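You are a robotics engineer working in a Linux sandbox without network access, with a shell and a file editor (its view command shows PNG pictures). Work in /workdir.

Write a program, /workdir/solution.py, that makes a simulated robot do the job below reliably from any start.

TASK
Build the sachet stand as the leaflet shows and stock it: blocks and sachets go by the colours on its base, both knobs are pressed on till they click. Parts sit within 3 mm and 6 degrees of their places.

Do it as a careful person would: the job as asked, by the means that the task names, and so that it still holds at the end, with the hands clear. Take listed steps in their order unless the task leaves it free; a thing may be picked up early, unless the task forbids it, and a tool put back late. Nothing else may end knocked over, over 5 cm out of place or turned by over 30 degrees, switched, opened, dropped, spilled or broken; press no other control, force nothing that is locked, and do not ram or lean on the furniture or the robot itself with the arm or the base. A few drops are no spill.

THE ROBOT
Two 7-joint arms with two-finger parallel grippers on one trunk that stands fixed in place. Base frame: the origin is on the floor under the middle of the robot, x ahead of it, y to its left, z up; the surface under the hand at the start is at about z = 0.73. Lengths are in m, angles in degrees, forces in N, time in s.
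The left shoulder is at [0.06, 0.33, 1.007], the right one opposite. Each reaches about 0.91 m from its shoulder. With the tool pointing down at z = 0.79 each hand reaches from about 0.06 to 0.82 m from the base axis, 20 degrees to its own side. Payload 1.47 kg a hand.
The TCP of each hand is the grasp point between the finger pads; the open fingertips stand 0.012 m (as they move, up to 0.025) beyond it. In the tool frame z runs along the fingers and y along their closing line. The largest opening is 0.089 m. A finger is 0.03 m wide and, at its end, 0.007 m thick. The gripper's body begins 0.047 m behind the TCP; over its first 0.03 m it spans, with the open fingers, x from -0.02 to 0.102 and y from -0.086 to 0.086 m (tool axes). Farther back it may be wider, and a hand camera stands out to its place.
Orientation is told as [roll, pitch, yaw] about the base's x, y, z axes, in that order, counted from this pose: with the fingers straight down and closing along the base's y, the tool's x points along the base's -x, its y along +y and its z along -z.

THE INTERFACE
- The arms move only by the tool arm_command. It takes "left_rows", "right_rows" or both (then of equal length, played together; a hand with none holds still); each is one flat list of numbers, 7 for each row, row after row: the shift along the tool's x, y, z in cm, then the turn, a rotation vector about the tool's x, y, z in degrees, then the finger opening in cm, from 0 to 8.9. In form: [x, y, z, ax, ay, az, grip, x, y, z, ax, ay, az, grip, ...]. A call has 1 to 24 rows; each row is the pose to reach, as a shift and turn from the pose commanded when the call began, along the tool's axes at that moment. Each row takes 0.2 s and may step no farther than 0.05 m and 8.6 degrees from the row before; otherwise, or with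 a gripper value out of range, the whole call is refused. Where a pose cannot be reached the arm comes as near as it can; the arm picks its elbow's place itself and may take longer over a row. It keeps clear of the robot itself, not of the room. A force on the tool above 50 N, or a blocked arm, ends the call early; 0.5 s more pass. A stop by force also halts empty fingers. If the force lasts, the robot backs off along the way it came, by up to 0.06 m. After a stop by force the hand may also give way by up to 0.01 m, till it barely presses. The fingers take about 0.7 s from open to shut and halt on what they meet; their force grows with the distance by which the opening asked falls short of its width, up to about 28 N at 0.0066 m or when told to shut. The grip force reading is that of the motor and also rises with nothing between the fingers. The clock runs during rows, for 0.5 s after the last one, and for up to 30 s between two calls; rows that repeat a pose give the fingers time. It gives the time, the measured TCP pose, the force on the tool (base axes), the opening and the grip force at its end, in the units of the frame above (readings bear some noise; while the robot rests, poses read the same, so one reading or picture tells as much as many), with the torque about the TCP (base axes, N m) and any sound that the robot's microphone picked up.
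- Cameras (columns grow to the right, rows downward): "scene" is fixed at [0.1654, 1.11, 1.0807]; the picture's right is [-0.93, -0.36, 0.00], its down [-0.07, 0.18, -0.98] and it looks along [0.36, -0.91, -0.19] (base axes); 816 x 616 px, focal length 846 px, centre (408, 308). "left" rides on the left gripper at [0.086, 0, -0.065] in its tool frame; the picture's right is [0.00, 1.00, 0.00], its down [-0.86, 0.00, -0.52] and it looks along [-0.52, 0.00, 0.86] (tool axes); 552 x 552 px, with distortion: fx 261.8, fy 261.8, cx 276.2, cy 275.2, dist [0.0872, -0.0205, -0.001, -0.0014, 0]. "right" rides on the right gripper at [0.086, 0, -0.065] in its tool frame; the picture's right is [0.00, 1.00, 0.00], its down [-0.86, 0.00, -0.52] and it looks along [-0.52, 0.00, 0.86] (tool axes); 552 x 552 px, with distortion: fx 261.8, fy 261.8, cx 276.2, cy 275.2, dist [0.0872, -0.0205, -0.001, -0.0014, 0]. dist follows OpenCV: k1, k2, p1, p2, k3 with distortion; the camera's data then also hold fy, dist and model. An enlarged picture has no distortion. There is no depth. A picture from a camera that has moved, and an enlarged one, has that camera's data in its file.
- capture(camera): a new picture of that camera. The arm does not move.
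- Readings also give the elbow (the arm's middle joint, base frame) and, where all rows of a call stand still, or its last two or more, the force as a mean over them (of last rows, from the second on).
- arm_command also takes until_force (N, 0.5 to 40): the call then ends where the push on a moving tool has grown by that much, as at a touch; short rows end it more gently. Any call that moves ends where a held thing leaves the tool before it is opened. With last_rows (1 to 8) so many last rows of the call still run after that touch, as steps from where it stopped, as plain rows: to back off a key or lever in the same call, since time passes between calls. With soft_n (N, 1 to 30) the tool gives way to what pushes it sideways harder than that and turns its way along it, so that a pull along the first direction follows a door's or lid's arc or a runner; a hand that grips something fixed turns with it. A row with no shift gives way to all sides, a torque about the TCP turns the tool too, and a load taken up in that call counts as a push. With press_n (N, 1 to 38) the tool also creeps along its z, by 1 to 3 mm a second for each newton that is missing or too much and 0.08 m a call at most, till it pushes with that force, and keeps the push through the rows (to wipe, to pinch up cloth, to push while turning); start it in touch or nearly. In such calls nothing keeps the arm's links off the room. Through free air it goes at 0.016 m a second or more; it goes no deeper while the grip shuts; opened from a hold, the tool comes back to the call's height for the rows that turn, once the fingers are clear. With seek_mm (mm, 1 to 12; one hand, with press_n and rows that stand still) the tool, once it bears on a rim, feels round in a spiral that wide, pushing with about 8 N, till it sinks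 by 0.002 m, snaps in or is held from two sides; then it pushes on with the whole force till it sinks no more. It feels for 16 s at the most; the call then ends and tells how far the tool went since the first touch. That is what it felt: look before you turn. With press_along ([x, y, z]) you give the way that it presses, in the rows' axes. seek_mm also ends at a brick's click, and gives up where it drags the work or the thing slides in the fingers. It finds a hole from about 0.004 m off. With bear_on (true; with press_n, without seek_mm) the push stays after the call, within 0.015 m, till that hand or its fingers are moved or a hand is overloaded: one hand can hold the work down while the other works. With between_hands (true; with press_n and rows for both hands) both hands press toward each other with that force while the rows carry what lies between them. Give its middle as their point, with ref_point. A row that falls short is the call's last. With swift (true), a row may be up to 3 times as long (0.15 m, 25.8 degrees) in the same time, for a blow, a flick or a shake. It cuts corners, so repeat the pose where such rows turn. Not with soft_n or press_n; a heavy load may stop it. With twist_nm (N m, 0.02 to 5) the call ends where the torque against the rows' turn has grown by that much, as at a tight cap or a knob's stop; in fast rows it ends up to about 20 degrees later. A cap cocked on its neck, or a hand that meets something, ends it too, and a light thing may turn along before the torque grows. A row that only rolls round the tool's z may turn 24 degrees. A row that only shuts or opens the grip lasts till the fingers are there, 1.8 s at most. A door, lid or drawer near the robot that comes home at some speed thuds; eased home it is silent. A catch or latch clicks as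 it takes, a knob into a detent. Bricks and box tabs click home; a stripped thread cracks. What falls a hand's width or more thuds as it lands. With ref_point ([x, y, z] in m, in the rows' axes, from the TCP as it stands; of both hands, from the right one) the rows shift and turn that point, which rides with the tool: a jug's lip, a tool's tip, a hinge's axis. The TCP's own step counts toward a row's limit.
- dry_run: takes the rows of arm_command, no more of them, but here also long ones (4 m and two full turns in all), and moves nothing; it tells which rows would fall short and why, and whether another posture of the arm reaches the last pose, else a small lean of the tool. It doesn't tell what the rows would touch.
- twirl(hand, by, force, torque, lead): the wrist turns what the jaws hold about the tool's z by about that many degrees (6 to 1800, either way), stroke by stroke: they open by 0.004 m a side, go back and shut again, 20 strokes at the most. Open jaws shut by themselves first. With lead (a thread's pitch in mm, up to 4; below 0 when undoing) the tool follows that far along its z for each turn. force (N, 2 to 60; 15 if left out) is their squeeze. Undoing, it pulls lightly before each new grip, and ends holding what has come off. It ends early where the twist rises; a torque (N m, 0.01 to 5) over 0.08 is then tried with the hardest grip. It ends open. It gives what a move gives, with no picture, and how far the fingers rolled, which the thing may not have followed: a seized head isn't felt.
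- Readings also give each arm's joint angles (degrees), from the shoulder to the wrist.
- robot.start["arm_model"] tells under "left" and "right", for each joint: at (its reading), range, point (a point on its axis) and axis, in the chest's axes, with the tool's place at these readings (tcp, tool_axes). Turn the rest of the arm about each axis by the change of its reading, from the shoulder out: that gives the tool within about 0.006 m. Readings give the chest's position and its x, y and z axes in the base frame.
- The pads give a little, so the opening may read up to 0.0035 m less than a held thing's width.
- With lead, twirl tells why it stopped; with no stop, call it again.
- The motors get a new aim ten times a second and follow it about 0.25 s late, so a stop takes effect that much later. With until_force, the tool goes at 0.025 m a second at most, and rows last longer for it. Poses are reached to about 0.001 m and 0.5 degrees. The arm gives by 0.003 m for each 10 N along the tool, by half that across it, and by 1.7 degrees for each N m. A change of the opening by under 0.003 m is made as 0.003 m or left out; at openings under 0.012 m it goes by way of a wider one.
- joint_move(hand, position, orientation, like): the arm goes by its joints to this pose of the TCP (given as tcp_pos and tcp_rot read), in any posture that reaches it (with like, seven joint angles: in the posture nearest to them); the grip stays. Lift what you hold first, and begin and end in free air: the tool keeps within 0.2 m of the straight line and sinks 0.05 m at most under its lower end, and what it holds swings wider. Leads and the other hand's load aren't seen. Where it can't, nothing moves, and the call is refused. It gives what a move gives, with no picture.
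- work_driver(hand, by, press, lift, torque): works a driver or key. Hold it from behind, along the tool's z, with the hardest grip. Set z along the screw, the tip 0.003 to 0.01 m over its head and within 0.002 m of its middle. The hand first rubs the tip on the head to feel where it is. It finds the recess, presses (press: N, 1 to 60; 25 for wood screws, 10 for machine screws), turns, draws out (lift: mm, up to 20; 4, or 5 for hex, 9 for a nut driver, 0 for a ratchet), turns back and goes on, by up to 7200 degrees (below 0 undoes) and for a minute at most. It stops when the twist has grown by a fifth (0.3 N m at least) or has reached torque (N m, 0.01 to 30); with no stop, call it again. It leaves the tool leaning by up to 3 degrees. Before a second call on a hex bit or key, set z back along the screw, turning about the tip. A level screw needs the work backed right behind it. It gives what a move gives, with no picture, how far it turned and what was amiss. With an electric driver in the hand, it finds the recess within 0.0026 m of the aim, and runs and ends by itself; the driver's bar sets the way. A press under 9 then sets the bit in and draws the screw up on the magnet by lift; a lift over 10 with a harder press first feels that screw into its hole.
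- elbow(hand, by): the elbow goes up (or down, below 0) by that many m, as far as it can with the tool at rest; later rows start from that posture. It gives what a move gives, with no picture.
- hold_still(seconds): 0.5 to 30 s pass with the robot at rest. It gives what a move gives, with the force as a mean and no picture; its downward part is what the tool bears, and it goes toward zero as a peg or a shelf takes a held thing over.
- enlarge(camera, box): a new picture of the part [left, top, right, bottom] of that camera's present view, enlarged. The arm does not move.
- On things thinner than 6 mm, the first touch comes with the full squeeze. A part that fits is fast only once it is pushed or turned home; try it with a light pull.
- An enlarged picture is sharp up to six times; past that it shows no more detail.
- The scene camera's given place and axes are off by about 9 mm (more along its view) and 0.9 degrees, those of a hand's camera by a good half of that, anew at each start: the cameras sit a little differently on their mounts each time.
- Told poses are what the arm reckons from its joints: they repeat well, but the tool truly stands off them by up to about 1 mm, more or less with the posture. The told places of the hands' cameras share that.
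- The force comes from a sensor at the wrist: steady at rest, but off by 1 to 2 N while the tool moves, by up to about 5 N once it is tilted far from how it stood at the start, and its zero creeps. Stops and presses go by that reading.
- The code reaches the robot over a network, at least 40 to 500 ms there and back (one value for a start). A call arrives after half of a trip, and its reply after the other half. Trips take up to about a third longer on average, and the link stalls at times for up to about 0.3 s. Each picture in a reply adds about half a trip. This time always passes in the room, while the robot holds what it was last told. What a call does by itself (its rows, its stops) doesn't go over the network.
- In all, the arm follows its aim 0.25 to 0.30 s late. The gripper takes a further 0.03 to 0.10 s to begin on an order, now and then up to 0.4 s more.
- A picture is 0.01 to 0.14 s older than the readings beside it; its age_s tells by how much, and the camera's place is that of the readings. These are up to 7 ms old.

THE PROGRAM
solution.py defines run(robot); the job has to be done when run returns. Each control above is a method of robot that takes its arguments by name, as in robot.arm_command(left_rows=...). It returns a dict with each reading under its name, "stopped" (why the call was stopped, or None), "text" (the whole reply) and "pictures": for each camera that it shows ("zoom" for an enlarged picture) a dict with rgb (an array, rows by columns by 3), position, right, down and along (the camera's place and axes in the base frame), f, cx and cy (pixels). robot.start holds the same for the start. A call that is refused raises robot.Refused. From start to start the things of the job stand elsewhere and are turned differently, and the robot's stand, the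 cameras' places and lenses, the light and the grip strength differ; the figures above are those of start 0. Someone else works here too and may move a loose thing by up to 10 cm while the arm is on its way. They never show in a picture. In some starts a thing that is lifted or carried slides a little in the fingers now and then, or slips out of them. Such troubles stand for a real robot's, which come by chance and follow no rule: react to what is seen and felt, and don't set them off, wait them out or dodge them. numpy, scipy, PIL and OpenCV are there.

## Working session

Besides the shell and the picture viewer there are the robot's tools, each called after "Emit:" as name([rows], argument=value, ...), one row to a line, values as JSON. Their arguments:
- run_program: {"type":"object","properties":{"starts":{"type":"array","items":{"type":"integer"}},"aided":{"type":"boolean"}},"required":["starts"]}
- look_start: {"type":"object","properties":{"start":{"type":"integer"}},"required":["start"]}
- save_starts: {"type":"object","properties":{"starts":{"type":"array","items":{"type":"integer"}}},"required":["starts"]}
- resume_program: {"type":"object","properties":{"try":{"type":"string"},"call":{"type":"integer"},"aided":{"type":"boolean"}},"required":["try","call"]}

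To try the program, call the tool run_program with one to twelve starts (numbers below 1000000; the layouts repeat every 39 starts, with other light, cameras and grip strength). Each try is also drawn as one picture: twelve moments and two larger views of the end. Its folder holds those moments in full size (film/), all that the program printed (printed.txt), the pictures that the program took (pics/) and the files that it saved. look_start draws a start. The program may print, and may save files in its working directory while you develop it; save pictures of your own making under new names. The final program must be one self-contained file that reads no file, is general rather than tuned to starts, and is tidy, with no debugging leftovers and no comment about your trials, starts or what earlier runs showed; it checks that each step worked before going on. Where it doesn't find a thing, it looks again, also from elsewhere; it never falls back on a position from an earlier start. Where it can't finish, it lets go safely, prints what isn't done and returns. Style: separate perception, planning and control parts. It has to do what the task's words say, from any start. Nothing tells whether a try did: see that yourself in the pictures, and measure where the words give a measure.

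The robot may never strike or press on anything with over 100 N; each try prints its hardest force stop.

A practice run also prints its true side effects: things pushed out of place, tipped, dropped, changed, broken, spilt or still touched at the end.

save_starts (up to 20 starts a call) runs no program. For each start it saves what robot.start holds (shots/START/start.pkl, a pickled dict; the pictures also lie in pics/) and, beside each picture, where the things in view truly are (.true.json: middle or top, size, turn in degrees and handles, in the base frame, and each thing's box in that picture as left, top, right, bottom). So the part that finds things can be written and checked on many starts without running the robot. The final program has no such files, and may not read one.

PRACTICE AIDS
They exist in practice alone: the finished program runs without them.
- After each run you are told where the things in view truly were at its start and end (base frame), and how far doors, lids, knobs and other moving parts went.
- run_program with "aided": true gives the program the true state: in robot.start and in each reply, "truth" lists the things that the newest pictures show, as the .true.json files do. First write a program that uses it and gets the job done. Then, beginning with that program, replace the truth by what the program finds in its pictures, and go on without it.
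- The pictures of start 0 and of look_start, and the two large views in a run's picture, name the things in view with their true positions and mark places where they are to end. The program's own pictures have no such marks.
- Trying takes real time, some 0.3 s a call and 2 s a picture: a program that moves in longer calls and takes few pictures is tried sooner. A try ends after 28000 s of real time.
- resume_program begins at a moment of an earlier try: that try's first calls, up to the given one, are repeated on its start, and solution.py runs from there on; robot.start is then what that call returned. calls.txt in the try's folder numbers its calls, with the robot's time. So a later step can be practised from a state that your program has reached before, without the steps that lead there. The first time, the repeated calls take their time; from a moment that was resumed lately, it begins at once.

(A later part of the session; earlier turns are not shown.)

```bash
cd /workdir && cat src/90_task.py; cat dev/dbg.py; cat dev/t9.py; cat dev/rp.py; cat dev/res.sh dev/log.sh dev/dist.sh dev/ed.py
```

```text
# ----------------------------------------------------------------------------
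# The job.
# ----------------------------------------------------------------------------

HIGH = 1050.0
KIT = [(PLATE_RACK, None, 1), (SACHET_RACK, None, 1), *((BLOCK, c, 1) for c in COLOURS), (BAR, None, 1), (KNOB, None, 2)]
SPIRAL = [(0.6 + 0.14 * k) * np.array([np.cos(2.4 * k + 0.9), np.sin(2.4 * k + 0.9)]) for k in range(9)]


class Builder:
    def __init__(self, robot):
        readings = dict(robot.start)
        self.hands = left, right = [Hand(robot, side, readings) for side in ("left", "right")]
        left.partner, right.partner = right, left
        self.scene, self.steps = Scene(), []

    def look(self, hand, points=None, drift=None):
        """A list with the hand's view, enlarged around the points if any are given."""
        picture = hand.picture(points)
        if picture is None:
            return []
        view = View(picture, hand.mount, drift)
        hand.sync(view)
        view.screens = [hand.body(camera=False), hand.partner.body()]
        return [view]

    def look_twice(self, hand, *regions):
        """Views of each region from the working hand and from the other, which also shows the whole stand."""
        stand, other = apply(self.scene.base.world, box(-130, 130, -60, 60, 0, 100)), hand.partner
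        views = self.look(other, np.vstack([stand, *regions]), other.drift)
        for k, points in enumerate(regions):
            views += self.look(hand, points, hand.drift)
            views += self.look(other, points, other.drift) if k or len(regions) == 1 else []
        return views

    def travel(self, hand, goal, rest=1):
        """Take the hand to goal over everything; an empty hand also gets an easy posture."""
        room = Room(self.scene.without(hand.load) + [hand.partner.body()])
        path = route(hand.arm, room, hand.pieces, hand.T, hand.joints, goal)
        if not hand.load:
            easy = hand.arm.easy_posture(goal, 5)
            end = hand.arm.follow(hand.joints, path)[0] if path else None
            if easy is not None and (end is None or np.abs(end - easy).max() > 60):
                self.unwind(hand, goal)
                path = route(hand.arm, room, hand.pieces, hand.T, hand.joints, goal)
        if path is None:
            raise Trouble(f"the {hand.side} arm has no free way")
        hand.drift.T = np.eye(4)
        hand.go(*path, rest=rest)

    def unwind(self, hand, goal):
        """Rise, and swing into an easy posture over goal."""
        start, end = (hand.arm.pulled_in(raised(T, max(0.0, HIGH - T[2, 3])), 30) for T in (hand.T, goal))
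        if hand.T[2, 3] < HIGH - 10:
            hand.move(start)
        joints = hand.arm.easy_posture(end, 5)
        if joints is not None:
            hand.swing(end, joints)

    def stand_by(self, hand):
        if gap(hand.T, hand.berth)[0] > 25:
            self.travel(hand, hand.berth)
        if hand.opening < FULLY_OPEN:
            hand.grip(FULLY_OPEN)

    def survey(self):
        scene, views = self.scene, []
        for hand in self.hands:
            self.unwind(hand, overhead(hand.arm, 620, 200 * outward(hand.arm)))
        for hand in self.hands:
            views += self.look(hand)
        if not any(scene.identify([view], BASE) for view in views):
            raise Trouble("the base is not to be found")
        above, around = list(views), []
        for hand in self.hands:
            hand.berth = watch_pose(hand.arm, scene.base)
        self.stand_by(self.hands[1])
        for hand in self.hands:
            for k, T in enumerate(calibration_poses(hand.arm, scene.base)):
                self.travel(hand, T)
                around += self.look(hand) + self.look(hand, apply(scene.base.T, 1.1 * BASE.shape.corners))
                above += around[-2:-1] if k == 1 else []
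            self.stand_by(hand)
            around += self.look(hand) + self.look(hand, apply(scene.base.T, 1.1 * BASE.shape.corners))
        if not scene.calibrate(views + around):
            raise Trouble("the cameras do not agree on the base")
        for kind, colour, count in KIT:
            for _ in range(count):
                scene.identify(above, kind, colour)
        leaflet = find_leaflet(above, scene.base)
        scene.scenery += [leaflet] if leaflet else []
        scene.bare = bare_table(above, scene.things)
        for sachet in scene.all(SACHET):
            sachet.colour = scene.read_colour(views + around, sachet)
        self.steps = leaflet_steps(scene.read_dots(around))

    def plan(self, step):
        """The part to take for the step, and how."""
        base, best = self.scene.base, (None, None)
        seats = [step.seat(base) @ pose(yaw=turn) for turn in step.kind.turns]
        for thing in self.scene.all(step.kind, step.colour):
            if thing.parent is base:
                continue
            plan = plan_transfer(self.hands, Room(self.scene.without(thing)), thing.kind, sources(thing), lift_for(thing), seats)
            if plan and (best[1] is None or plan.cost < best[1].cost - 0.5):
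                best = thing, plan
        if best[0] is None:
            raise Trouble(f"no hand can fetch the {step}")
        return best

    def pick(self, thing, plan):
        hand, grasp = plan.hand, plan.grasp
        self.stand_by(hand.partner)
        hand.opening = plan.opening
        bias = inv(sources(thing)[0][0]) @ plan.source
        self.travel(hand, hand.arm.pulled_in(plan.source @ grasp.backed_off(grasp.bite + 55), 8))
        for back in (grasp.bite + 14, 0):
            around = apply(thing.world, box(*np.c_[thing.shape.low - 12, thing.shape.high + 12].ravel()))
            if not self.scene.locate(self.look(hand, around), thing, 8 if back else 3):
                raise Lost(thing, "is not where it was")
            source = sources(thing)[0][0] @ bias
            if back:
                hand.go(source @ grasp.backed_off(back), step=20, rest=1)
        hand.go(source @ grasp.backed_off(grasp.bite + 8), source @ grasp.T, step=5, until_force=7)
        hand.grip(0)
        if abs(hand.width - grasp.width) > 3:
            hand.grip(plan.opening)
            raise Lost(thing, "was not between the fingers")
        hand.take(thing, inv(grasp.T))
        hand.go(raised(hand.aim, plan.lift), step=5, until_force=15)

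    def measure(self, hand, step, close):
        """Look at the held part and its seat with both cameras.  Returns the seat, turned like the part."""
        thing, seat = hand.load, step.seat(self.scene.base)
        if hand.width < 1.5:
            raise Lost(thing, "slipped out of the fingers")
        whole = np.vstack([thing.corners, apply(seat, step.contacts)])
        spots = [apply(seat, point + box(-22, 22, -22, 22, -12, 25)) for point in step.contacts]
        spots = [np.vstack(spots)] if step.span < 50 else spots
        self.scene.measure(self.look_twice(hand, whole, *(spots if close else ())), thing)
        seat = step.seat(self.scene.base)
        return seat @ step.nearest_turn(seat, thing.world)

    def lower(self, hand, seat, top, bottom):
        """Bring the held part down on its seat till it bears.  Returns how high above the seat it is then."""
        heights, entry = [top], hand.load.kind.entry
        while heights[-1] > bottom:
            heights.append(max(bottom, heights[-1] - (3.5 if bottom + 10 < heights[-1] < entry - 3 else 1.0)))
        hand.move(*(hand.pose_for(raised(seat, h)) for h in heights), until_force=5)
        return (inv(seat) @ hand.load.world)[2, 3]

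    def insert(self, step, plan):
        hand, kind = plan.hand, step.kind
        thing, bottom = hand.load, plan.drop or -3.5
        enough = 7 if kind is KNOB else plan.drop + 2
        self.travel(hand, hand.arm.pulled_in(hand.pose_for(raised(plan.seat, kind.entry + HOVER)), 8))
        seat = self.measure(hand, step, False)
        hand.move(*(hand.pose_for(raised(seat, kind.entry + h)) for h in (12, 4.5)), step=5, rest=1, until_force=6)
        for way in (1, -1, 1.4):
            seat = self.measure(hand, step, True)
            height = self.lower(hand, seat, kind.entry + 3, bottom)
            for aside in SPIRAL:
                if height < enough:
                    break
                height = self.lower(hand, seat @ shift(*(way * kind.feel * aside)), height - 0.5, bottom)
            if height < enough:
                return
            hand.go(*(hand.pose_for(raised(seat, kind.entry + h)) for h in (7, 4.5)), step=8, rest=1)
        raise Trouble(f"the {thing} does not go in")

    def release(self, step, plan):
        hand, base = plan.hand, self.scene.base
        thing = hand.load
        turn = step.nearest_turn(step.seat(base), thing.world)
        hand.grip(plan.release)
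        thing.attach(base, step.seat(base) @ turn)
        hand.load, step.thing, thing.home = None, thing, step.T @ turn
        hand.go(hand.aim @ shift(z=-plan.grasp.bite - 12), step=10, rest=1)
        self.scene.inspect(self.look_twice(hand, thing.corners), hand.drift, thing)

    def press_home(self, hand, knob):
        """Press a knob down with the shut fingertips till it clicks."""
        hand.grip(0)
        tips = apply(hand.drift.world, rectangle(0, 0, 14, 6, fingertip(0)))
        tip = tips[tips[:, 2] < tips[:, 2].min() + 1.5].mean(0)
        touch = shift(*(apply(knob.world, knob.shape.high[2] * UP) - tip)) @ hand.T
        hand.go(raised(touch, 12), raised(touch, 4), step=10)
        hand.move(raised(touch, -8), step=1, until_force=4)
        clicked = any(hand.press(force) for force in (22, 30, 38))
        hand.opening = 40.0
        hand.go(raised(touch, 8), raised(touch, 25), step=5, rest=1)
        self.scene.inspect(self.look_twice(hand, knob.corners), hand.drift, knob)
        return clicked

    def fit_part(self, step):
        thing, plan = self.plan(step)
        self.pick(thing, plan)
        self.insert(step, plan)
        self.release(step, plan)
        if step.kind is KNOB:
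            print("clicked", self.press_home(plan.hand, thing))

    def set_down(self, plan):
        """Stand the held part on the table."""
        hand = plan.hand
        self.travel(hand, hand.pose_for(raised(plan.seat, HOVER)))
        hand.move(hand.pose_for(raised(plan.seat, 8)), step=4, until_force=4)
        hand.move(hand.pose_for(raised(plan.seat, -4)), step=1, until_force=4)
        hand.grip(plan.release)
        hand.load.attach(None, plan.seat)
        hand.load = None
        hand.go(hand.aim @ shift(z=-plan.grasp.bite - 12), step=10)

    def bring_knobs_near(self):
        """Fetch the knobs that the finished frame would bar the way to."""
        scene, base = self.scene, self.scene.base
        frame = [Body(s.kind.shape, base.T @ s.T) for s in self.steps if s.kind not in (KNOB, SIGN)]
        later = Room([*frame, *scene.scenery, base, *scene.all(PLATE_RACK), *scene.all(SACHET_RACK)])
        seats = [base.T @ s.T @ pose(yaw=turn) for s in self.steps if s.kind is KNOB for turn in KNOB.turns]

        def within_reach(T):
            plan = plan_transfer(self.hands, later, KNOB, [(T, 0.0)], 20, seats)
            print("  knob later", T[:2, 3], plan and plan.cost)
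            return plan is not None and plan.cost < 7

        for knob in sorted(scene.all(KNOB), key=lambda k: k.T[0, 3]):
            if within_reach(levelled(knob.T)):
                continue
            for place in filter(within_reach, scene.free_places(knob, (450, knob.T[1, 3]), 6)):
                places = [place @ pose(yaw=turn) for turn in KNOB.turns]
                plan = plan_transfer(self.hands, Room(scene.without(knob)), KNOB, sources(knob), 20, places)
                if plan:
                    self.pick(knob, plan)
                    self.set_down(plan)
                    break

    def find_again(self, thing):
        x, y, _ = thing.middle
        self.scene.things.remove(thing)
        views = []
        for hand in self.hands:
            hand.load = None
            self.stand_by(hand)
        for hand in self.hands:
            self.travel(hand, overhead(hand.arm, x, y))
            views += self.look(hand)
            self.stand_by(hand)
            views += self.look(hand)
        if not self.scene.identify(views, thing.kind, thing.colour):
            raise Trouble(f"the {thing} is not to be found")

    def build(self):
        for step in self.steps:
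            while step.thing is None:
                try:
                    if step is self.steps[len(POCKETS)]:
                        self.bring_knobs_near()
                    self.fit_part(step)
                    print(f"fitted: {step}")
                except Lost as lost:
                    print(lost)
                    self.find_again(lost.thing)
        for hand in self.hands:
            self.stand_by(hand)


def sources(thing):
    """The poses in which the fingers may take the thing, with their costs."""
    if thing.parent is None:
        return [(levelled(thing.world), 0.0)]
    T = upright(thing.world, thing.shape.high[2] - 15)
    return [(T, 0.0)] + [(T @ shift(z=26) @ pose(roll=r) @ shift(z=-26), 2.0) for r in (-3, 3) if thing.kind is SACHET]


def lift_for(thing):
    return 36.0 if thing.kind is SACHET else 20.0


def run(robot):
    builder = Builder(robot)
    builder.survey()
    builder.build()
import pickle, time as _time, traceback, io, os
np.set_printoptions(suppress=True, linewidth=200, precision=2)
import builtins
_print, _said = builtins.print, []
def print(*a, **k):
    if SPY is None: return _print(*a, **k)
    line = ' '.join(str(v) for v in a); _said.append(line)
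    with open('log.txt', 'a') as f: f.write(line + '\n')
_KIT = {k.name: k for k in (BASE, PLATE_RACK, SACHET_RACK, BLOCK, SACHET, BOARD, RAIL, BAR, KNOB, SIGN)}
class _Spy:
    def __init__(s, robot): s.r, s.n, s.start, s.Refused, s.t, s.wait = robot, 0, robot.start, robot.Refused, 0, 0
    def __getattr__(s, name):
        def call(**kw):
            t = _time.time()
            try: r = getattr(s.r, name)(**kw)
            except s.Refused as e: print('REFUSED', name, e); raise
            s.n += 1; s.wait += _time.time() - t; s.t = r.get('time', s.t)
            for k, p in r.get('pictures', {}).items(): p['file'] = '%03d_%s' % (s.n, k)
            odd = {k: v for k, v in r.items() if not k.startswith(('left_', 'right_', 'chest', 'text', 'pictures', 'time', 'stopped', 'truth')) and 'allow' not in k}
            if name in ('arm_command', 'joint_move') and (odd or r.get('stopped') or 'until_force' in kw):
                side = kw.get('hand') or ('left' if 'left_rows' in kw else 'right')
                print('   #%d %.0fs %s' % (s.n, s.t, side[0]), 1000 * np.array(r[side + '_tcp_pos']), 'F', r[side + '_wrist_force'], 'w', r[side + '_grip_width'], (r.get('stopped') or '').replace('stopped in row', 'STOP').replace('the force on the tool changed', '')[:(8 if 'was asked' in (r.get('stopped') or '') else 90)], str(odd)[:200] if odd else '')
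            return r
        return call
class _P(pickle.Pickler):
    def persistent_id(s, o):
        if isinstance(o, Kind): return ('kind', o.name)
        if isinstance(o, Shape):
            for k in _KIT.values():
                if k.shape is o: return ('shape', k.name)
            if hasattr(o, 'args'): return ('grip', o.args)
        if isinstance(o, _Spy): return ('robot', 0)
        if isinstance(o, type) and o.__module__ == View.__module__: return ('class', o.__name__)
class _U(pickle.Unpickler):
    robot = None
    def persistent_load(s, i):
        return {'kind': lambda n: _KIT[n], 'shape': lambda n: _KIT[n].shape, 'grip': lambda a: gripper_shape(*a), 'robot': lambda n: s.robot, 'class': lambda n: globals()[n]}[i[0]](i[1])
_gs = gripper_shape
def gripper_shape(*a, **k):
    s = _gs(*a, **k)
    if not k: s.args = a
    return s
_vi = View.__init__
def _view_init(s, picture, *a, **k):
    _vi(s, picture, *a, **k); s.file = picture.get('file')
View.__init__ = _view_init
View.__getstate__ = lambda s: {k: v for k, v in s.__dict__.items() if k not in ('rgb', 'tone', 'layers')}
Hand.__getstate__ = lambda s: {k: v for k, v in s.__dict__.items() if k != 'readings'}
def _dump(name, o):
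    with open(name, 'wb') as f: _P(f).dump(o)
def _load(name, robot=None):
    u = _U(open(name, 'rb')); u.robot = robot; return u.load()
def _views(views, folder):
    calls = [int(l.split()[0]) for l in open(folder + '/calls.txt') if l.split()[-1] in ('enlarge', 'capture')]
    files = dict(zip(calls[::-1], sorted((f for f in os.listdir(folder + '/pics') if f.endswith('png')), key=lambda f: -int(f.split('_')[0]))))
    for v in views:
        v.rgb = np.ascontiguousarray(cv2.imread(f'{folder}/pics/' + files[int(v.file.split('_')[0])])[..., ::-1]); v.tone = cv2.GaussianBlur(np.log(v.rgb.astype(np.float32) + 14), (0, 0), 0.8)
SPY = None
def _p(T): return '(%.1f %.1f %.1f | %.1f %.1f %.1f)' % tuple(untwist(T))
def _trace_scene(name):
    f = getattr(Scene, name)
    def g(s, views, *a, **k):
        if SPY is None: return f(s, views, *a, **k)
        tag = 'fit_%03d_%s' % (SPY.n, name); os.makedirs('fits', exist_ok=True)
        _dump(f'fits/{tag}.pkl', (s, views, a, k)); t = _time.time()
        r = f(s, views, *a, **k)
        print('  ', tag, '%.1fs' % (_time.time() - t), ' '.join('%s:%d/%.2f' % (str(b).replace(' ', '_'), b.seen, b.support) for b in s.things if b.sought and b.seen), r if name != 'identify' else (a, r and _p(r.T))[1])
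        if name in ('locate', 'inspect'): th = a[name == 'inspect']; print('      at', _p(th.world), 'in parent', _p(th.T) if th.parent else '')
        if name == 'calibrate': print('      mounts', [_p(m.T) for m in dict.fromkeys(v.mount for v in views)], 'base', _p(s.base.T), 'play', np.abs([untwist(v.drift.T) for v in views]).max(0))
        return r
    setattr(Scene, name, g)
for _n in ('identify', 'calibrate', 'locate', 'measure', 'inspect'): _trace_scene(_n)
_measure = Builder.measure
def _m(s, hand, step, *a, **k):
    seat = _measure(s, hand, step, *a, **k)
    print('      miss', _p(inv(seat) @ hand.load.world), 'hold', _p(hand.hold.T), 'drift', _p(hand.drift.T), _p(hand.partner.drift.T), 'base', _p(s.scene.base.T)); return seat
Builder.measure = _m
_lower = Builder.lower
def _l(s, hand, seat, *a):
    h = _lower(s, hand, seat, *a); print('      low', _p(inv(seat) @ hand.load.world)); return h
Builder.lower = _l
_plan = Builder.plan
def _pl(s, step):
    _dump('state_%03d.pkl' % SPY.n, s); t = _time.time()
    thing, p = _plan(s, step); G = p.grasp.T
    print('== #%d %.0fs' % (SPY.n, SPY.t), step, p.hand.side, 'tilt %d bite %.0f at %d open %.0f/%.0f drop %d cost %.1f (%.1fs)' % (round(180 - lean(G)), p.grasp.bite, G[0, 3], p.opening, p.release, p.drop, p.cost, _time.time() - t)); return thing, p
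Builder.plan = _pl
_init = Builder.__init__
def _bi(s, robot):
    global BUILDER
    BUILDER = s; _init(s, robot)
Builder.__init__ = _bi
BUILDER = None
_run = run
def run(robot):
    global SPY
    SPY = _Spy(robot); t = _time.time()
    try:
        if RESUME:
            b = _load(RESUME, SPY); SPY.n = int(RESUME[-7:-4]); readings = dict(robot.start)
            for h in b.hands: h.readings = readings
            if 'left_tcp_pos' not in readings: b.hands[0].note(robot.hold_still(seconds=0.5)); SPY.n += 1
            b.build()
        else: _run(SPY)
    except Exception:
        [print(l) for l in traceback.format_exc().splitlines()]
        if BUILDER: _dump('state_%03d.pkl' % SPY.n, BUILDER)
    print('END calls', SPY.n, 'sim', SPY.t, 'real %.0f waiting %.0f' % (_time.time() - t, SPY.wait))
    _print('; '.join(l[:110] for l in _said if not l.startswith((' ', '==', 'fitted', 'Traceback')))[-900:], '| fitted', sum(l.startswith('fitted') for l in _said))
RESUME = None
from tools import *
class H:
    def __init__(s,d,side): s.side=side; s.arm=Arm(d['arm_model'][side],shift(0,0,1007))
def layout(s):
    th=json.load(open(f'shots/{s}/pics/000_scene.true.json'))['things']
    P=lambda t:pose((1000*t['centre'][0],1000*t['centre'][1],730),t['yaw'])
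    g=lambda n:[P(t) for t in th if n in t['name']]
    sx,sy=g('sign')[0][:2,3]
    base=Thing(BASE,g('base')[0]); pr=Thing(PLATE_RACK,shift(sx,sy+57,730)); sr=Thing(SACHET_RACK,shift(sx,sy-469,730))
    things=[base,pr,sr,Thing(BAR,g('bar')[0])]+[Thing(k,T,pr) for k,T in PLATE_SLOTS]+[Thing(SACHET,T,sr,c) for T,c in zip(SACHET_SLOTS,['red','blue','green']*2)]
    things+=[Thing(BLOCK,T,None,c) for T,c in zip(g('block'),['green','red','blue'])]
    K={0:[(698,126),(716,37)],1:[(820,32),(750,-126)],2:[(792,-8),(850,-238)],5:[(872,-22),(892,-204)],8:[(684,84),(662,2)],10:[(800,140),(834,-62)],13:[(808,100),(826,186)]}
    things+=[Thing(KNOB,shift(x,y,730)) for x,y in K[s]] if s in K else [Thing(KNOB,base.T@shift(x,y)) for x,y in ((-70,130),(60,170))]
    return base,things
if __name__=='__main__':
  for s in map(int,sys.argv[1:]):
    d=pickle.load(open(f'shots/{s}/start.pkl','rb')); hands=[H(d,'left'),H(d,'right')]
    base,things=layout(s); cols=['green','red','blue']
    for h,o in zip(hands,hands[::-1]): h.partner=o; h.berth=watch_pose(h.arm,base)
    jobs=[(BLOCK,c,pose((x,0,11),90)) for c,x in zip(cols,POCKETS)]+[(SACHET,c,pose((x+o,0,15),90)) for c,x in zip(cols,POCKETS) for o in(-13.5,13.5)]
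    jobs+=[(BOARD,None,pose((x,0,6),90)) for x in(-105,105)]+[(RAIL,None,shift(0,y,16)) for y in(42,-42)]+[(BAR,None,shift(0,0,141))]+[(KNOB,None,shift(x,0,153)) for x in(-105,105)]+[(SIGN,None,shift(0,0,146))]
    out=[];t0=time.time()
    for kind,c,seat in jobs:
        th=[t for t in things if t.kind is kind and t.colour==c and t.parent is not base][0]
        room=Room([t for t in things if t is not th]); W=th.world
        lift={SACHET:36}.get(kind,20)
        src=[Site(room,W,lift,Site.TAKING)]+([Site(room,W@shift(z=26)@pose(roll=r)@shift(z=-26),lift,Site.TAKING,2) for r in(-3,3)] if kind is SACHET else [])
        seats=[Site(room,base.T@seat@pose(yaw=y),kind.entry+8,Site.LEAVING,drops=(0,3,7) if kind is RAIL else (0,)) for y in kind.turns]
        p=next(plans(hands,grasps(kind),src,seats),None)
        if p is None: out.append(kind.name+':NONE')
        else:
            a=p.hand.arm; G=p.grasp.T; A=raised(p.sites[0].T,lift)@G; drop=p.sites[1].fingers(p.grasp)[2]
            r=route(a,Room(room.bodies+[Body(gripper_shape(89),p.hand.partner.berth)]),[(gripper_shape(p.grasp.width),np.eye(4)),(kind.shape,inv(G))],A,a.easy_posture(A,5),a.pulled_in(raised(p.sites[1].T,kind.entry+HOVER)@G,8))
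            out.append('%s:%s%d/w%d/%.0f@%d%s[%.1f]%s'%(kind.name[-5:],p.hand.side[0],round(180-lean(G)),p.grasp.width,p.grasp.bite,G[0,3],'d%d'%drop if drop else '',p.cost,'' if r else 'NOROUTE'))
        th.attach(base,base.T@seat)
    print(s,round(time.time()-t0),' '.join(out))
"""replay tools: from rp import *; sc,views,a,k=fitcase('011_start0',84)"""
from tools import *
exec(compile(open('/workdir/dev/dbg.py').read(),'dbg','exec'),globals())
P=_p; load_=_load
def rundir(r):
    r=str(r); return (glob.glob(f'/workdir/runs/{r}') or glob.glob(f'/workdir/runs/{int(r):03d}_*'))[0]
def fitcase(run,n,which=0):
    d=rundir(run); f=sorted(glob.glob(f'{d}/fits/fit_{n:03d}_*.pkl'))[which]
    sc,views,a,k=_load(f); _views(views,d); return sc,views,a,k,f.split('_')[-1][:-4]
def report(sc): return ' '.join('%s:%d/%.2f' % (str(b).replace(' ', '_'), b.seen, b.support) for b in sc.things if b.sought and b.seen)
if __name__=='__main__':
    ims=[]
    for n in sys.argv[2:]:
        sc,views,a,k,name=fitcase(sys.argv[1],int(n)); r=getattr(sc,name)(views,*a,**k); print(name,r,report(sc))
        ims+=[overlay(v,sc.bodies,gain=1.3) for v in views]
    sheet(ims,min(3,len(ims)) if len(ims)!=4 else 2)
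#!/bin/bash
# res.sh RUN CALL : build solution.py for resuming
cd /workdir; d=$(ls -d runs/$(printf %03d $1)_*${3:-}); echo "RESUME='/workdir/$d/state_$(printf %03d $2).pkl'" > tmp/res.py; dev/mk.sh dev/dbg.py tmp/res.py; basename $d
#!/bin/bash
# compact view of a run's prints: log.sh RUN[_startS] [from] [to]
f=$(ls -d /workdir/runs/$1*/ | head -1)log.txt
sed -e 's/stopped in row \([0-9]*\) ([a-z]* hand): the force on the tool chang.*/STOP \1/' -e 's/ err \[[^]]*\]//' -e 's/ T \[[^]]*\]//' -e 's/ in parent $//' -e 's/^   *//' $f | awk -v a=${2:-0} -v b=${3:-99999} '{ if (match($0,/(#|fit_)[0-9]+/)) {s=substr($0,RSTART,RLENGTH); gsub(/[^0-9]/,"",s); n=s+0} if (n>=a && n<=b) print }' | cut -c1-220
#!/bin/bash
# dist.sh RUN : disturbances per start
for d in /workdir/runs/$(printf %03d $1)_*; do f=$d/log.txt; printf "%s: " $(basename $d); grep -h "^==\|not where\|left the tool\|hold (" $f | awk '/^==/{cur=$2":"$4"_"$5; n++; said=0; next} /^the .*not where/{printf "MOVED(%s) ",cur; next} /^ +#.*left the tool/{printf "DROP(%s %s %s %s %s %s) ",cur,$1,$4,$5,$6,$7; next} /hold \(/{match($0,/hold \([^)]*\)/); s=substr($0,RSTART+6,RLENGTH-7); split(s,a," "); if (!said && (a[1]*a[1]+a[3]*a[3]>9 || a[6]*a[6]>6)) {printf "slid(%s %.0f,%.0f,%.0f°) ",cur,a[1],a[3],a[6]; said=1}} END{print n" plans"}'; done
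def sub(f,a,b,n=1):
    f='/workdir/'+f; s=open(f).read(); assert s.count(a)>=1,(f,a)
    if n==1: assert s.count(a)==1,(f,a,s.count(a))
    open(f,'w').write(s.replace(a,b))
def between(f,a,b,new):
    """replace from a (inclusive) up to b (exclusive; None: to the end)"""
    f='/workdir/'+f; s=open(f).read(); assert s.count(a)==1,(f,a,s.count(a)); i=s.index(a); j=len(s) if b is None else s.index(b,i+1)
    open(f,'w').write(s[:i]+new+s[j:])
```

```bash
cd /workdir && ls runs | tail -30; ls runs/020_start7 runs/020_start7/film; cat dev/tools.py; dev/dist.sh 20; dev/dist.sh 19; dev/dist.sh 18
```

```text
010_start13
010_start2
010_start5
010_start8
011_start0
012_start0
013_start0
014_start0
015_start0
016_start0
017_start0
018_start0
018_start3
018_start4
018_start6
019_start2
019_start3
019_start4
019_start5
019_start6
020_start1
020_start10
020_start11
020_start12
020_start13
020_start2
020_start3
020_start5
020_start7
020_start9
runs/020_start7:
calls.txt
film
film.png
fits
log.txt
pics
printed.txt
solution.py
state_032.pkl
state_056.pkl
state_079.pkl
state_101.pkl
state_126.pkl
state_150.pkl
state_172.pkl
state_194.pkl
state_216.pkl
state_238.pkl
state_249.pkl

runs/020_start7/film:
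00_0s.png
01_21s.png
02_41s.png
03_94s.png
04_115s.png
05_141s.png
06_172s.png
07_207s.png
08_244s.png
09_305s.png
10_363s.png
11_417s.png
import glob,pickle,sys,os,json,time
def load(upto='99'):
    src=''.join(open(f).read()+'\n\n' for f in sorted(glob.glob('/workdir/src/*.py')) if os.path.basename(f)[:2]<=upto)
    return src
exec(compile(load(os.environ.get('UPTO','99')),'src','exec'),globals())
np.set_printoptions(suppress=True,linewidth=200,precision=2)
def overlay(view,bodies,scale=1,gain=1.0):
    im=cv2.resize(np.clip(view.rgb*gain,0,255).astype(np.uint8),None,fx=scale,fy=scale,interpolation=cv2.INTER_CUBIC)
    for t in trace_all([view],bodies,1.0):
        w,tr=t.match(t.offsets()[0],0.3)
        for p,k in zip(t.origin,tr):
            q=((p+.5)*scale-.5)
            cv2.circle(im,(int(q[0]*8),int(q[1]*8)),7,(0,255,255) if k>0.2 else (255,0,255),-1,cv2.LINE_AA,3)
    return im
def sheet(ims,cols,path='tmp/m.png',scale=1):
    ims=[cv2.resize(i,None,fx=scale,fy=scale,interpolation=cv2.INTER_AREA) if scale!=1 else i for i in ims]
    h=max(i.shape[0] for i in ims);w=max(i.shape[1] for i in ims);r=(len(ims)+cols-1)//cols
    M=np.zeros((h*r,w*cols,3),np.uint8)
    for k,i in enumerate(ims): M[k//cols*h:k//cols*h+i.shape[0],k%cols*w:k%cols*w+i.shape[1]]=i
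    cv2.imwrite(path,M[...,::-1])
def fit_dims(make,dims,free,views,T,others=(),widths=(0.8,0.5,0.3,0.2,0.2),spread=(5,5,0.01,0.01,0.01,5)):
    """fit named dimensions of a shape together with its pose; cameras fixed"""
    dims=dict(dims); body=Body(make(**dims),T,spread)
    for width in widths:
        for it in range(2):
            body.shape=make(**dims); rows=[];rhs=[]
            for t in trace_all(views,[body,*others],3*width,body):
                o,bb,bc=t.offsets(); ways,trust=t.match(o,width)
                eye=apply(inv(body.T),t.view.T[:3,3])
                P0=body.shape.outline(eye)[0]
                from scipy.spatial import cKDTree
                idx=cKDTree(P0).query(t.points)[1]; cols=[]
                for k in free:
                    P1=make(**{**dims,k:dims[k]+1e-4}).outline(eye)[0]
                    if len(P1)!=len(P0): P1=2*P0-make(**{**dims,k:dims[k]-1e-4}).outline(eye)[0]
                    cols.append((((P1-P0)[idx]/1e-4)*bb[:,:3]).sum(1))
                w=np.sqrt(trust)/t.width(width)/2
                rows.append(np.c_[bb,np.array(cols).T.reshape(t.count,-1)]*w[:,None]); rhs.append(ways*w)
            A=np.vstack(rows);b=np.concatenate(rhs); st=np.r_[1/np.array(spread,float)**2,np.full(len(free),.3)]
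            C=np.linalg.inv(A.T@A+np.diag(st)); g=A.T@b; g[:6]-=st[:6]*untwist(inv(body.prior)@body.T); x=C@g
            body.T=body.T@twist(x[:6])
            for k,d in zip(free,x[6:]): dims[k]+=d
    body.shape=make(**dims)
    print('pose',body.T[:3,3],heading(body.T).round(2),'lean',lean(body.T).round(2),' '.join(f'{k}={dims[k]:.2f}±{s:.2f}' for k,s in zip(free,np.sqrt(np.diag(C))[6:])))
    return dims,body
MOUNT0={'left':Frame(twist([1.89,-0.31,7.52,0.36,-0.22,-0.09])),'right':Frame(twist([-3.42,1.37,-2,-0.31,0.01,0.19]))}
def getlog(run):
    log=pickle.load(open(glob.glob(f'/workdir/runs/{run:03d}_*/log.pkl')[0],'rb')); return log
def rect(view,O,U,V,ur,vr,S,gamma=.75,tick=10):
    """rectify: image right = U, image up = V"""
    u,v=np.meshgrid(np.arange(ur[0]*S,ur[1]*S)/S,np.arange(vr[1]*S,vr[0]*S,-1)/S)
    X=np.array(O,float)+u[...,None]*np.array(U,float)+v[...,None]*np.array(V,float)
    im=cv2.remap(view.rgb,view.project(X).astype(np.float32),None,cv2.INTER_CUBIC); im=(255*(im/255.)**gamma).astype(np.uint8)
    g=im.copy()
    for k in range(int(np.ceil(ur[0]/tick))*tick,int(ur[1]),tick):
        x=int((k-ur[0])*S); g[:,x]=(0,255,255); cv2.putText(im,str(k),(x+2,12),0,.38,(255,0,0));cv2.putText(g,str(k),(x+2,12),0,.38,(255,0,0))
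    for k in range(int(np.ceil(vr[0]/tick))*tick+tick,int(vr[1]),tick):
        y=int((vr[1]-k)*S); g[y]=(0,255,255); cv2.putText(im,str(k),(0,y-2),0,.38,(255,0,0));cv2.putText(g,str(k),(0,y-2),0,.38,(255,0,0))
    return cv2.addWeighted(im,.7,g,.3,0)
020_start1: 17 plans
020_start10: MOVED(#56:red_block) DROP(#75:red_block #84 [564.7 -90.2 841. ]) 3 plans
020_start11: slid(#222:green_sachet -2,5,3°) 9 plans
020_start12: slid(#129:blue_sachet -0,4,-0°) 17 plans
020_start13: 3 plans
020_start2: slid(#33:blue_block -1,5,1°) slid(#212:green_sachet -1,3,-2°) 17 plans
020_start3: slid(#288:side_rail -2,1,4°) 17 plans
020_start5: slid(#198:red_sachet -2,3,1°) slid(#220:green_sachet -3,2,-0°) slid(#242:green_sachet -2,2,-2°) 17 plans
020_start7: slid(#126:blue_sachet -1,4,-0°) DROP(#238:end_board #249 [ 525.2 268.1 1010.6]) 10 plans
020_start9: slid(#130:blue_sachet 1,6,-0°) slid(#203:green_sachet -2,2,-0°) 17 plans
019_start2: MOVED(#184:red_sachet) 7 plans
019_start3: MOVED(#124:blue_sachet) 5 plans
019_start4: 17 plans
019_start5: slid(#57:red_block -1,4,0°) DROP(#80:green_block #124 [ 854. -200.5 856.) 3 plans
019_start6: MOVED(#32:blue_block) slid(#75:red_block 1,4,-1°) MOVED(#168:red_sachet) MOVED(#209:red_sachet) 9 plans
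018_start0: slid(#90:green_block -2,4,1°) slid(#280:end_board 1,20,-1°) slid(#343:side_rail 2,1,-4°) slid(#458:sign_left -6,-0,0°) 17 plans
018_start3: 1 plans
018_start4: 10 plans
018_start6: 3 plans
```

View /workdir/start0/pics/000_scene.png

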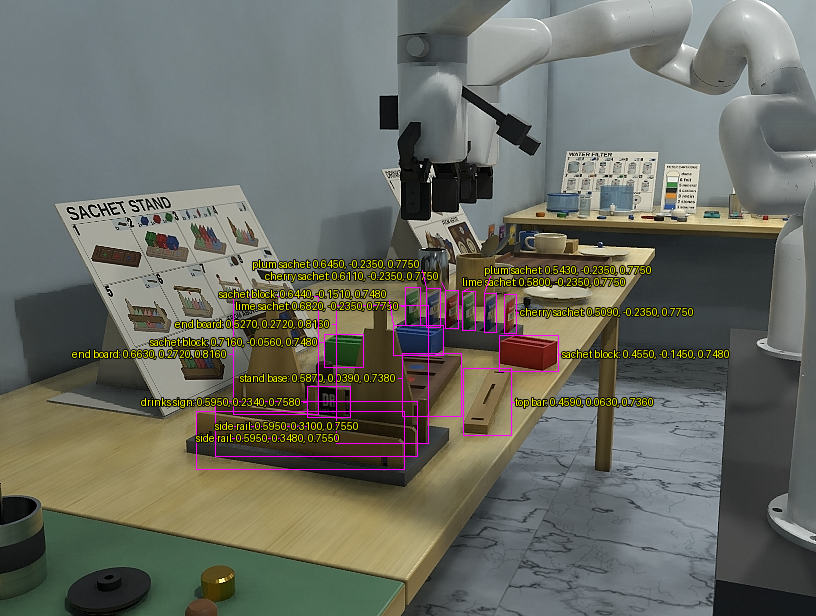

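```bash
cd /workdir && dev/log.sh 020_start7 238 252; echo; dev/log.sh 020_start10 75 92; echo; grep -h "left the tool" runs/0{18,19,20}_*/log.txt | cut -c1-330; echo; for k in sachet knob sign board rail bar block; do echo $k $(awk -v k=$k '/^==/{on=($0 ~ k)} on && / w /{for(i=1;i<=NF;i++) if($i=="w") print $(i+1)}' runs/020_start{1,2,3,5,9,12}/log.txt | sort -n | uniq -c | awk '$2<0.08{printf "%s ",$2}' | cut -c1-400); done
```

```text
fit_238_inspect 0.6s base:713/0.81 green_sachet:378/0.98 red_block:151/0.99 green_block:547/0.98 blue_block:89/0.94 True
at (620.2 129.9 745.2 | -2.9 0.0 0.6) in parent (79.2 -0.6 15.2 | -2.3 2.3 -89.6)
fitted: green sachet
== #238 391s end board left tilt 10 bite 40 at -2 open 24/18 drop 0 cost 1.0 (0.3s)
fit_243_locate 0.1s rack_of_boards:101/1.00 sign:62/0.94 end_board:181/0.88 end_board:2/1.00 side_rail:136/0.96 side_rail:135/0.98 True
at (527.3 272.7 734.9 | -0.2 0.0 0.2) in parent (-68.4 -18.4 5.0 | -0.1 0.0 0.1)
fit_245_locate 0.1s rack_of_boards:96/1.00 sign:54/0.93 end_board:177/0.94 side_rail:129/0.95 side_rail:129/0.97 True
at (527.3 273.3 734.9 | 0.0 0.1 -0.2) in parent (-68.4 -17.9 5.0 | 0.1 0.1 -0.3)
#246 412s l [524.6 272.8 882.8] F [-0.2, -0.5, 0.2] w 0.0236  
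#248 415s l [524.4 272.6 903. ] F [-0.4, -0.4, -0.8] w 0.006  
#249 417s l [ 525.2  268.1 1010.6] F [-0.2, 0.1, -0.3] w 0.0 STOP 5 (left hand): the held thing left the tool; the commanded pose is now the measured o 
Traceback (most recent call last):
File "solution.py", line 1925, in run
else: _run(SPY)
~~~~^^^^^
File "solution.py", line 1819, in run
builder.build()
~~~~~~~~~~~~~^^
File "solution.py", line 1795, in build
self.fit_part(step)
~~~~~~~~~~~~~^^^^^^
File "solution.py", line 1735, in fit_part
self.insert(step, plan)
~~~~~~~~~~~^^^^^^^^^^^^
File "solution.py", line 1693, in insert
self.travel(hand, hand.arm.pulled_in(hand.pose_for(raised(plan.seat, kind.entry + HOVER)), 8))
~~~~~~~~~~~^^^^^^^^^^^^^^^^^^^^^^^^^^^^^^^^^^^^^^^^^^^^^^^^^^^^^^^^^^^^^^^^^^^^^^^^^^^^^^^^^^^
File "solution.py", line 1586, in travel
hand.go(*path, rest=rest)
~~~~~~~^^^^^^^^^^^^^^^^^^
File "solution.py", line 1500, in go
raise Trouble(f"the {self.side} arm did not get there ({early})")
<run_path>.Trouble: the left arm did not get there (stopped in row 5 (left hand): the held thing left the tool; the commanded pose is now the measured one)
END calls 249 sim 417.0 real 390 waiting 246

fit_075_identify 2.7s red_block:1505/0.65 (501.7 -150.3 729.9 | -0.0 0.0 0.8)
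== #75 162s red block right tilt 10 bite 26 at 0 open 89/86 drop 0 cost 1.3 (0.0s)
fit_078_locate 0.1s red_block:363/0.99 True
at (501.1 -151.0 730.0 | 0.0 0.0 0.8)
fit_080_locate 0.2s red_block:363/0.99 True
at (500.9 -151.2 730.2 | 0.0 0.0 0.8)
#81 177s r [ 501.2 -153.   757.8] F [-0.5, -0.1, -0.3] w 0.0883  
#83 180s r [ 501.6 -152.6  777.9] F [-0.2, 0.0, -0.8] w 0.074  
#84 182s r [564.7 -90.2 841. ] F [-0.7, 0.0, -0.6] w 0.0 STOP 6 (right hand): the held thing left the tool; the commanded pose is now the measured  
Traceback (most recent call last):
File "solution.py", line 1925, in run
else: _run(SPY)
~~~~^^^^^
File "solution.py", line 1819, in run
builder.build()
~~~~~~~~~~~~~^^
File "solution.py", line 1795, in build
self.fit_part(step)
~~~~~~~~~~~~~^^^^^^
File "solution.py", line 1735, in fit_part
self.insert(step, plan)
~~~~~~~~~~~^^^^^^^^^^^^
File "solution.py", line 1693, in insert
self.travel(hand, hand.arm.pulled_in(hand.pose_for(raised(plan.seat, kind.entry + HOVER)), 8))
~~~~~~~~~~~^^^^^^^^^^^^^^^^^^^^^^^^^^^^^^^^^^^^^^^^^^^^^^^^^^^^^^^^^^^^^^^^^^^^^^^^^^^^^^^^^^^
File "solution.py", line 1586, in travel
hand.go(*path, rest=rest)
~~~~~~~^^^^^^^^^^^^^^^^^^
File "solution.py", line 1500, in go
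raise Trouble(f"the {self.side} arm did not get there ({early})")
<run_path>.Trouble: the right arm did not get there (stopped in row 6 (right hand): the held thing left the tool; the commanded pose is now the measured one)
END calls 84 sim 182.2 real 193 waiting 77

   #124 240s r [ 854.  -200.5  856. ] F [0.7, 1.0, 2.4] w 0.0 STOP 4 (right hand): the held thing left the tool; the commanded pose is now the measured  
<run_path>.Trouble: the right arm did not get there (stopped in row 4 (right hand): the held thing left the tool; the commanded pose is now the measured one)
   #84 182s r [564.7 -90.2 841. ] F [-0.7, 0.0, -0.6] w 0.0 STOP 6 (right hand): the held thing left the tool; the commanded pose is now the measured  
<run_path>.Trouble: the right arm did not get there (stopped in row 6 (right hand): the held thing left the tool; the commanded pose is now the measured one)
   #249 417s l [ 525.2  268.1 1010.6] F [-0.2, 0.1, -0.3] w 0.0 STOP 5 (left hand): the held thing left the tool; the commanded pose is now the measured o 
<run_path>.Trouble: the left arm did not get there (stopped in row 5 (left hand): the held thing left the tool; the commanded pose is now the measured one)

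sachet 0.0061 0.0063 0.0064 0.0065 0.0068 0.0179 0.018 0.0181 0.0182 0.0239 0.024 0.0241 0.0243 0.0244 0.0245
knob 0.0 0.0251 0.0252 0.0253 0.0256 0.0257 0.026 0.0439 0.044 0.0441 0.0448 0.0451 0.0452 0.0453
sign 0.004 0.0215 0.0216 0.0217 0.022 0.0221
board 0.0059 0.006 0.0061 0.0236 0.0237 0.0238 0.0239 0.024 0.0241
rail 0.0059 0.006 0.0061 0.0239 0.024 0.0241
bar 0.03 0.0301 0.0412 0.0477 0.0479 0.048 0.0484
block 0.0256 0.0257 0.0259 0.026 0.0435 0.044 0.0441 0.0739 0.074 0.0741
```

```bash
cd /workdir && dev/log.sh 020_start11 222 290 | cut -c1-200 | head -60; nproc; free -g | head -2; df -h /workdir | tail -1; du -sh runs
```

```text
fit_222_inspect 0.6s base:621/0.73 green_sachet:415/0.98 red_block:187/0.94 green_block:485/0.88 blue_block:202/0.91 True
at (632.8 181.3 745.2 | 1.0 6.2 174.9) in parent (77.8 -0.4 15.2 | 3.6 2.8 89.7)
fitted: green sachet
== #222 422s green sachet right tilt 30 bite 28 at -11 open 24/18 drop 0 cost 3.4 (0.0s)
fit_228_locate 0.1s rack_of_sachets:215/0.89 green_sachet:120/0.99 True
at (679.4 -184.0 736.2 | 1.9 1.9 90.2) in parent (84.6 0.9 4.0 | 1.9 2.1 90.2)
fit_230_locate 0.1s rack_of_sachets:199/0.87 green_sachet:132/0.95 True
at (678.7 -185.0 736.3 | 2.2 2.2 89.7) in parent (84.1 0.1 4.0 | 2.2 2.4 89.8)
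#231 448s r [ 682.2 -197.6  820.6] F [-0.7, -0.1, -0.2] w 0.0244  
#233 452s r [ 682.  -197.   857.1] F [-0.9, 0.0, -0.7] w 0.0064  
fit_237_measure 2.0s base:528/0.83 green_sachet:473/0.86 red_block:346/0.97 green_block:524/0.98 blue_block:100/0.94 True
miss (7.0 -0.7 51.9 | 0.2 -3.3 0.3) hold (-1.9 0.9 5.3 | 0.2 3.4 -0.2) drift (-0.4 0.1 0.3 | 0.1 -0.0 -0.0) (0.0 0.2 0.2 | 0.1 0.1 -0.0) base (626.0 103.9 730.0 | -0.0 -0.0 85.4)
#238 461s r [619.1 159.1 873.2] F [-0.4, 0.2, -0.1] w 0.0064  
fit_242_measure 0.9s base:863/0.87 green_sachet:523/0.88 red_block:475/0.97 green_block:594/0.99 blue_block:107/0.90 True
miss (1.6 -0.6 36.5 | -0.3 -0.1 0.0) hold (-1.7 0.9 5.7 | 0.1 3.5 -0.4) drift (-0.4 0.1 0.6 | 0.1 0.0 0.0) (0.1 0.1 0.0 | 0.1 0.1 -0.0) base (626.0 104.0 730.0 | -0.0 -0.0 85.4)
#243 467s r [617.8 158.9 862.4] F [0.0, 0.4, 0.5] w 0.0064 STOP 12  
low (0.8 -0.1 25.8 | 0.2 -0.4 -0.0)
#244 469s r [618.6 159.9 861.9] F [-0.7, -0.1, 0.9] w 0.0064 STOP 5 ( 
low (0.6 0.3 25.2 | 0.2 -0.2 -0.0)
#245 471s r [616.4 159.8 861.9] F [-0.2, 0.3, 0.3] w 0.0064 STOP 4 ( 
low (-0.2 0.3 25.2 | -0.2 0.0 -0.0)
#246 473s r [619.5 158.4 861.1] F [-0.1, 0.3, 0.4] w 0.0064 STOP 5 ( 
low (0.8 0.2 24.4 | 0.1 0.0 0.0)
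#247 474s r [618.  161.  861.2] F [0.4, 0.1, 0.7] w 0.0064 STOP 4 ( 
low (0.7 0.4 24.5 | 0.1 -0.1 0.0)
#248 476s r [616.1 158.2 861.2] F [0.3, 0.6, 0.5] w 0.0064 STOP 4 ( 
low (-0.5 0.5 24.5 | 0.1 -0.1 0.0)
#249 478s r [619.9 159.2 860.3] F [0.1, 0.1, 0.1] w 0.0064 STOP 5 ( 
low (0.4 -0.4 23.6 | 0.1 0.0 0.0)
#250 479s r [616.  160.  860.3] F [0.5, 0.3, 0.3] w 0.0064 STOP 4 ( 
low (0.2 -0.1 23.6 | 0.1 0.0 0.0)
#251 481s r [618.7 157.5 860. ] F [0.2, 0.3, 0.5] w 0.0064 STOP 4 ( 
low (0.2 0.6 23.3 | 0.1 0.0 0.0)
#252 483s r [618.7 162.1 859.8] F [0.5, 0.6, 0.6] w 0.0068 STOP 4 ( 
low (0.1 0.8 23.1 | 0.2 -0.1 0.1)
fit_257_measure 1.2s base:848/0.85 green_sachet:499/0.55 red_block:418/0.94 green_block:578/0.96 blue_block:107/0.90 True
miss (-21.8 -3.8 34.3 | -1.8 12.7 -0.0) hold (-5.1 1.9 6.4 | -1.2 -8.9 -1.3) drift (-0.2 0.1 0.4 | 0.1 -0.0 0.0) (0.1 0.1 -0.1 | 0.1 0.1 -0.0) base (626.0 104.0 730.0 | -0.0 -0.0 85.4)
#258 492s r [618.2 159.7 860.1] F [-0.5, 0.5, 0.1] w 0.0068 STOP 14  
low (0.6 -0.3 21.0 | -0.0 -0.1 -0.0)
#259 493s r [617.2 159.  859.8] F [-0.4, 0.4, 0.3] w 0.0068 STOP 4 ( 
low (0.2 -0.4 20.7 | -0.0 -0.1 -0.0)
#260 495s r [619.  160.  858.5] F [-0.4, 0.3, 0.2] w 0.0068 STOP 5 ( 
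low (0.3 -0.2 19.4 | -0.0 -0.1 -0.0)
#261 497s r [617.5 160.6 858.8] F [0.3, -0.1, 0.1] w 0.0068 STOP 4 ( 
low (1.1 -0.3 19.7 | -0.1 -0.2 -0.1)
#262 498s r [618.1 158.3 858.2] F [0.1, 0.1, 0.2] w 0.0068 STOP 4 ( 
low (-0.7 -0.5 19.0 | -0.2 0.5 -0.0)
#263 500s r [618.1 161.5 857.9] F [0.1, -0.2, 0.0] w 0.0068 STOP 4 ( 
low (-0.8 0.4 18.7 | 0.3 0.0 -0.1)
#264 502s r [615.1 159.9 858.1] F [0.4, 0.6, 0.3] w 0.0068 STOP 4 ( 
low (-0.6 1.3 19.0 | 0.6 -0.2 -0.0)
#265 504s r [620.4 158.2 856.9] F [0.2, 0.2, 0.0] w 0.0068 STOP 5 ( 
low (0.4 -1.7 17.7 | -0.6 0.2 -0.0)
#266 505s r [617.3 162.7 857.1] F [0.5, 0.4, 0.4] w 0.0068 STOP 4 ( 
low (0.6 0.3 18.0 | -0.1 -0.2 -0.1)
#267 507s r [616.5 158.9 857.9] F [0.5, 0.2, 0.2] w 0.0068 STOP 4 ( 
low (-0.4 1.0 18.8 | -0.1 -0.0 -0.1)
fit_272_measure 1.0s base:871/0.86 green_sachet:460/0.47 red_block:430/0.89 green_block:608/0.95 blue_block:106/0.92 True
miss (-2.5 -0.8 40.1 | -0.6 -2.1 -0.3) hold (-7.6 2.3 0.9 | -1.5 -6.8 -1.3) drift (-0.5 -0.0 0.5 | -0.0 0.0 -0.0) (-0.0 0.0 0.1 | 0.1 0.1 -0.0) base (626.0 104.0 730.0 | -0.0 -0.0 85.4)
#273 515s r [623.2 158.6 855.5] F [0.2, 0.0, 0.2] w 0.0068 STOP 12  
2
               total        used        free      shared  buff/cache   available
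Mem:               3           0           3           0           0           3
/dev/vda        252G  3.6G   78G   5% /
2.0G	runs
```

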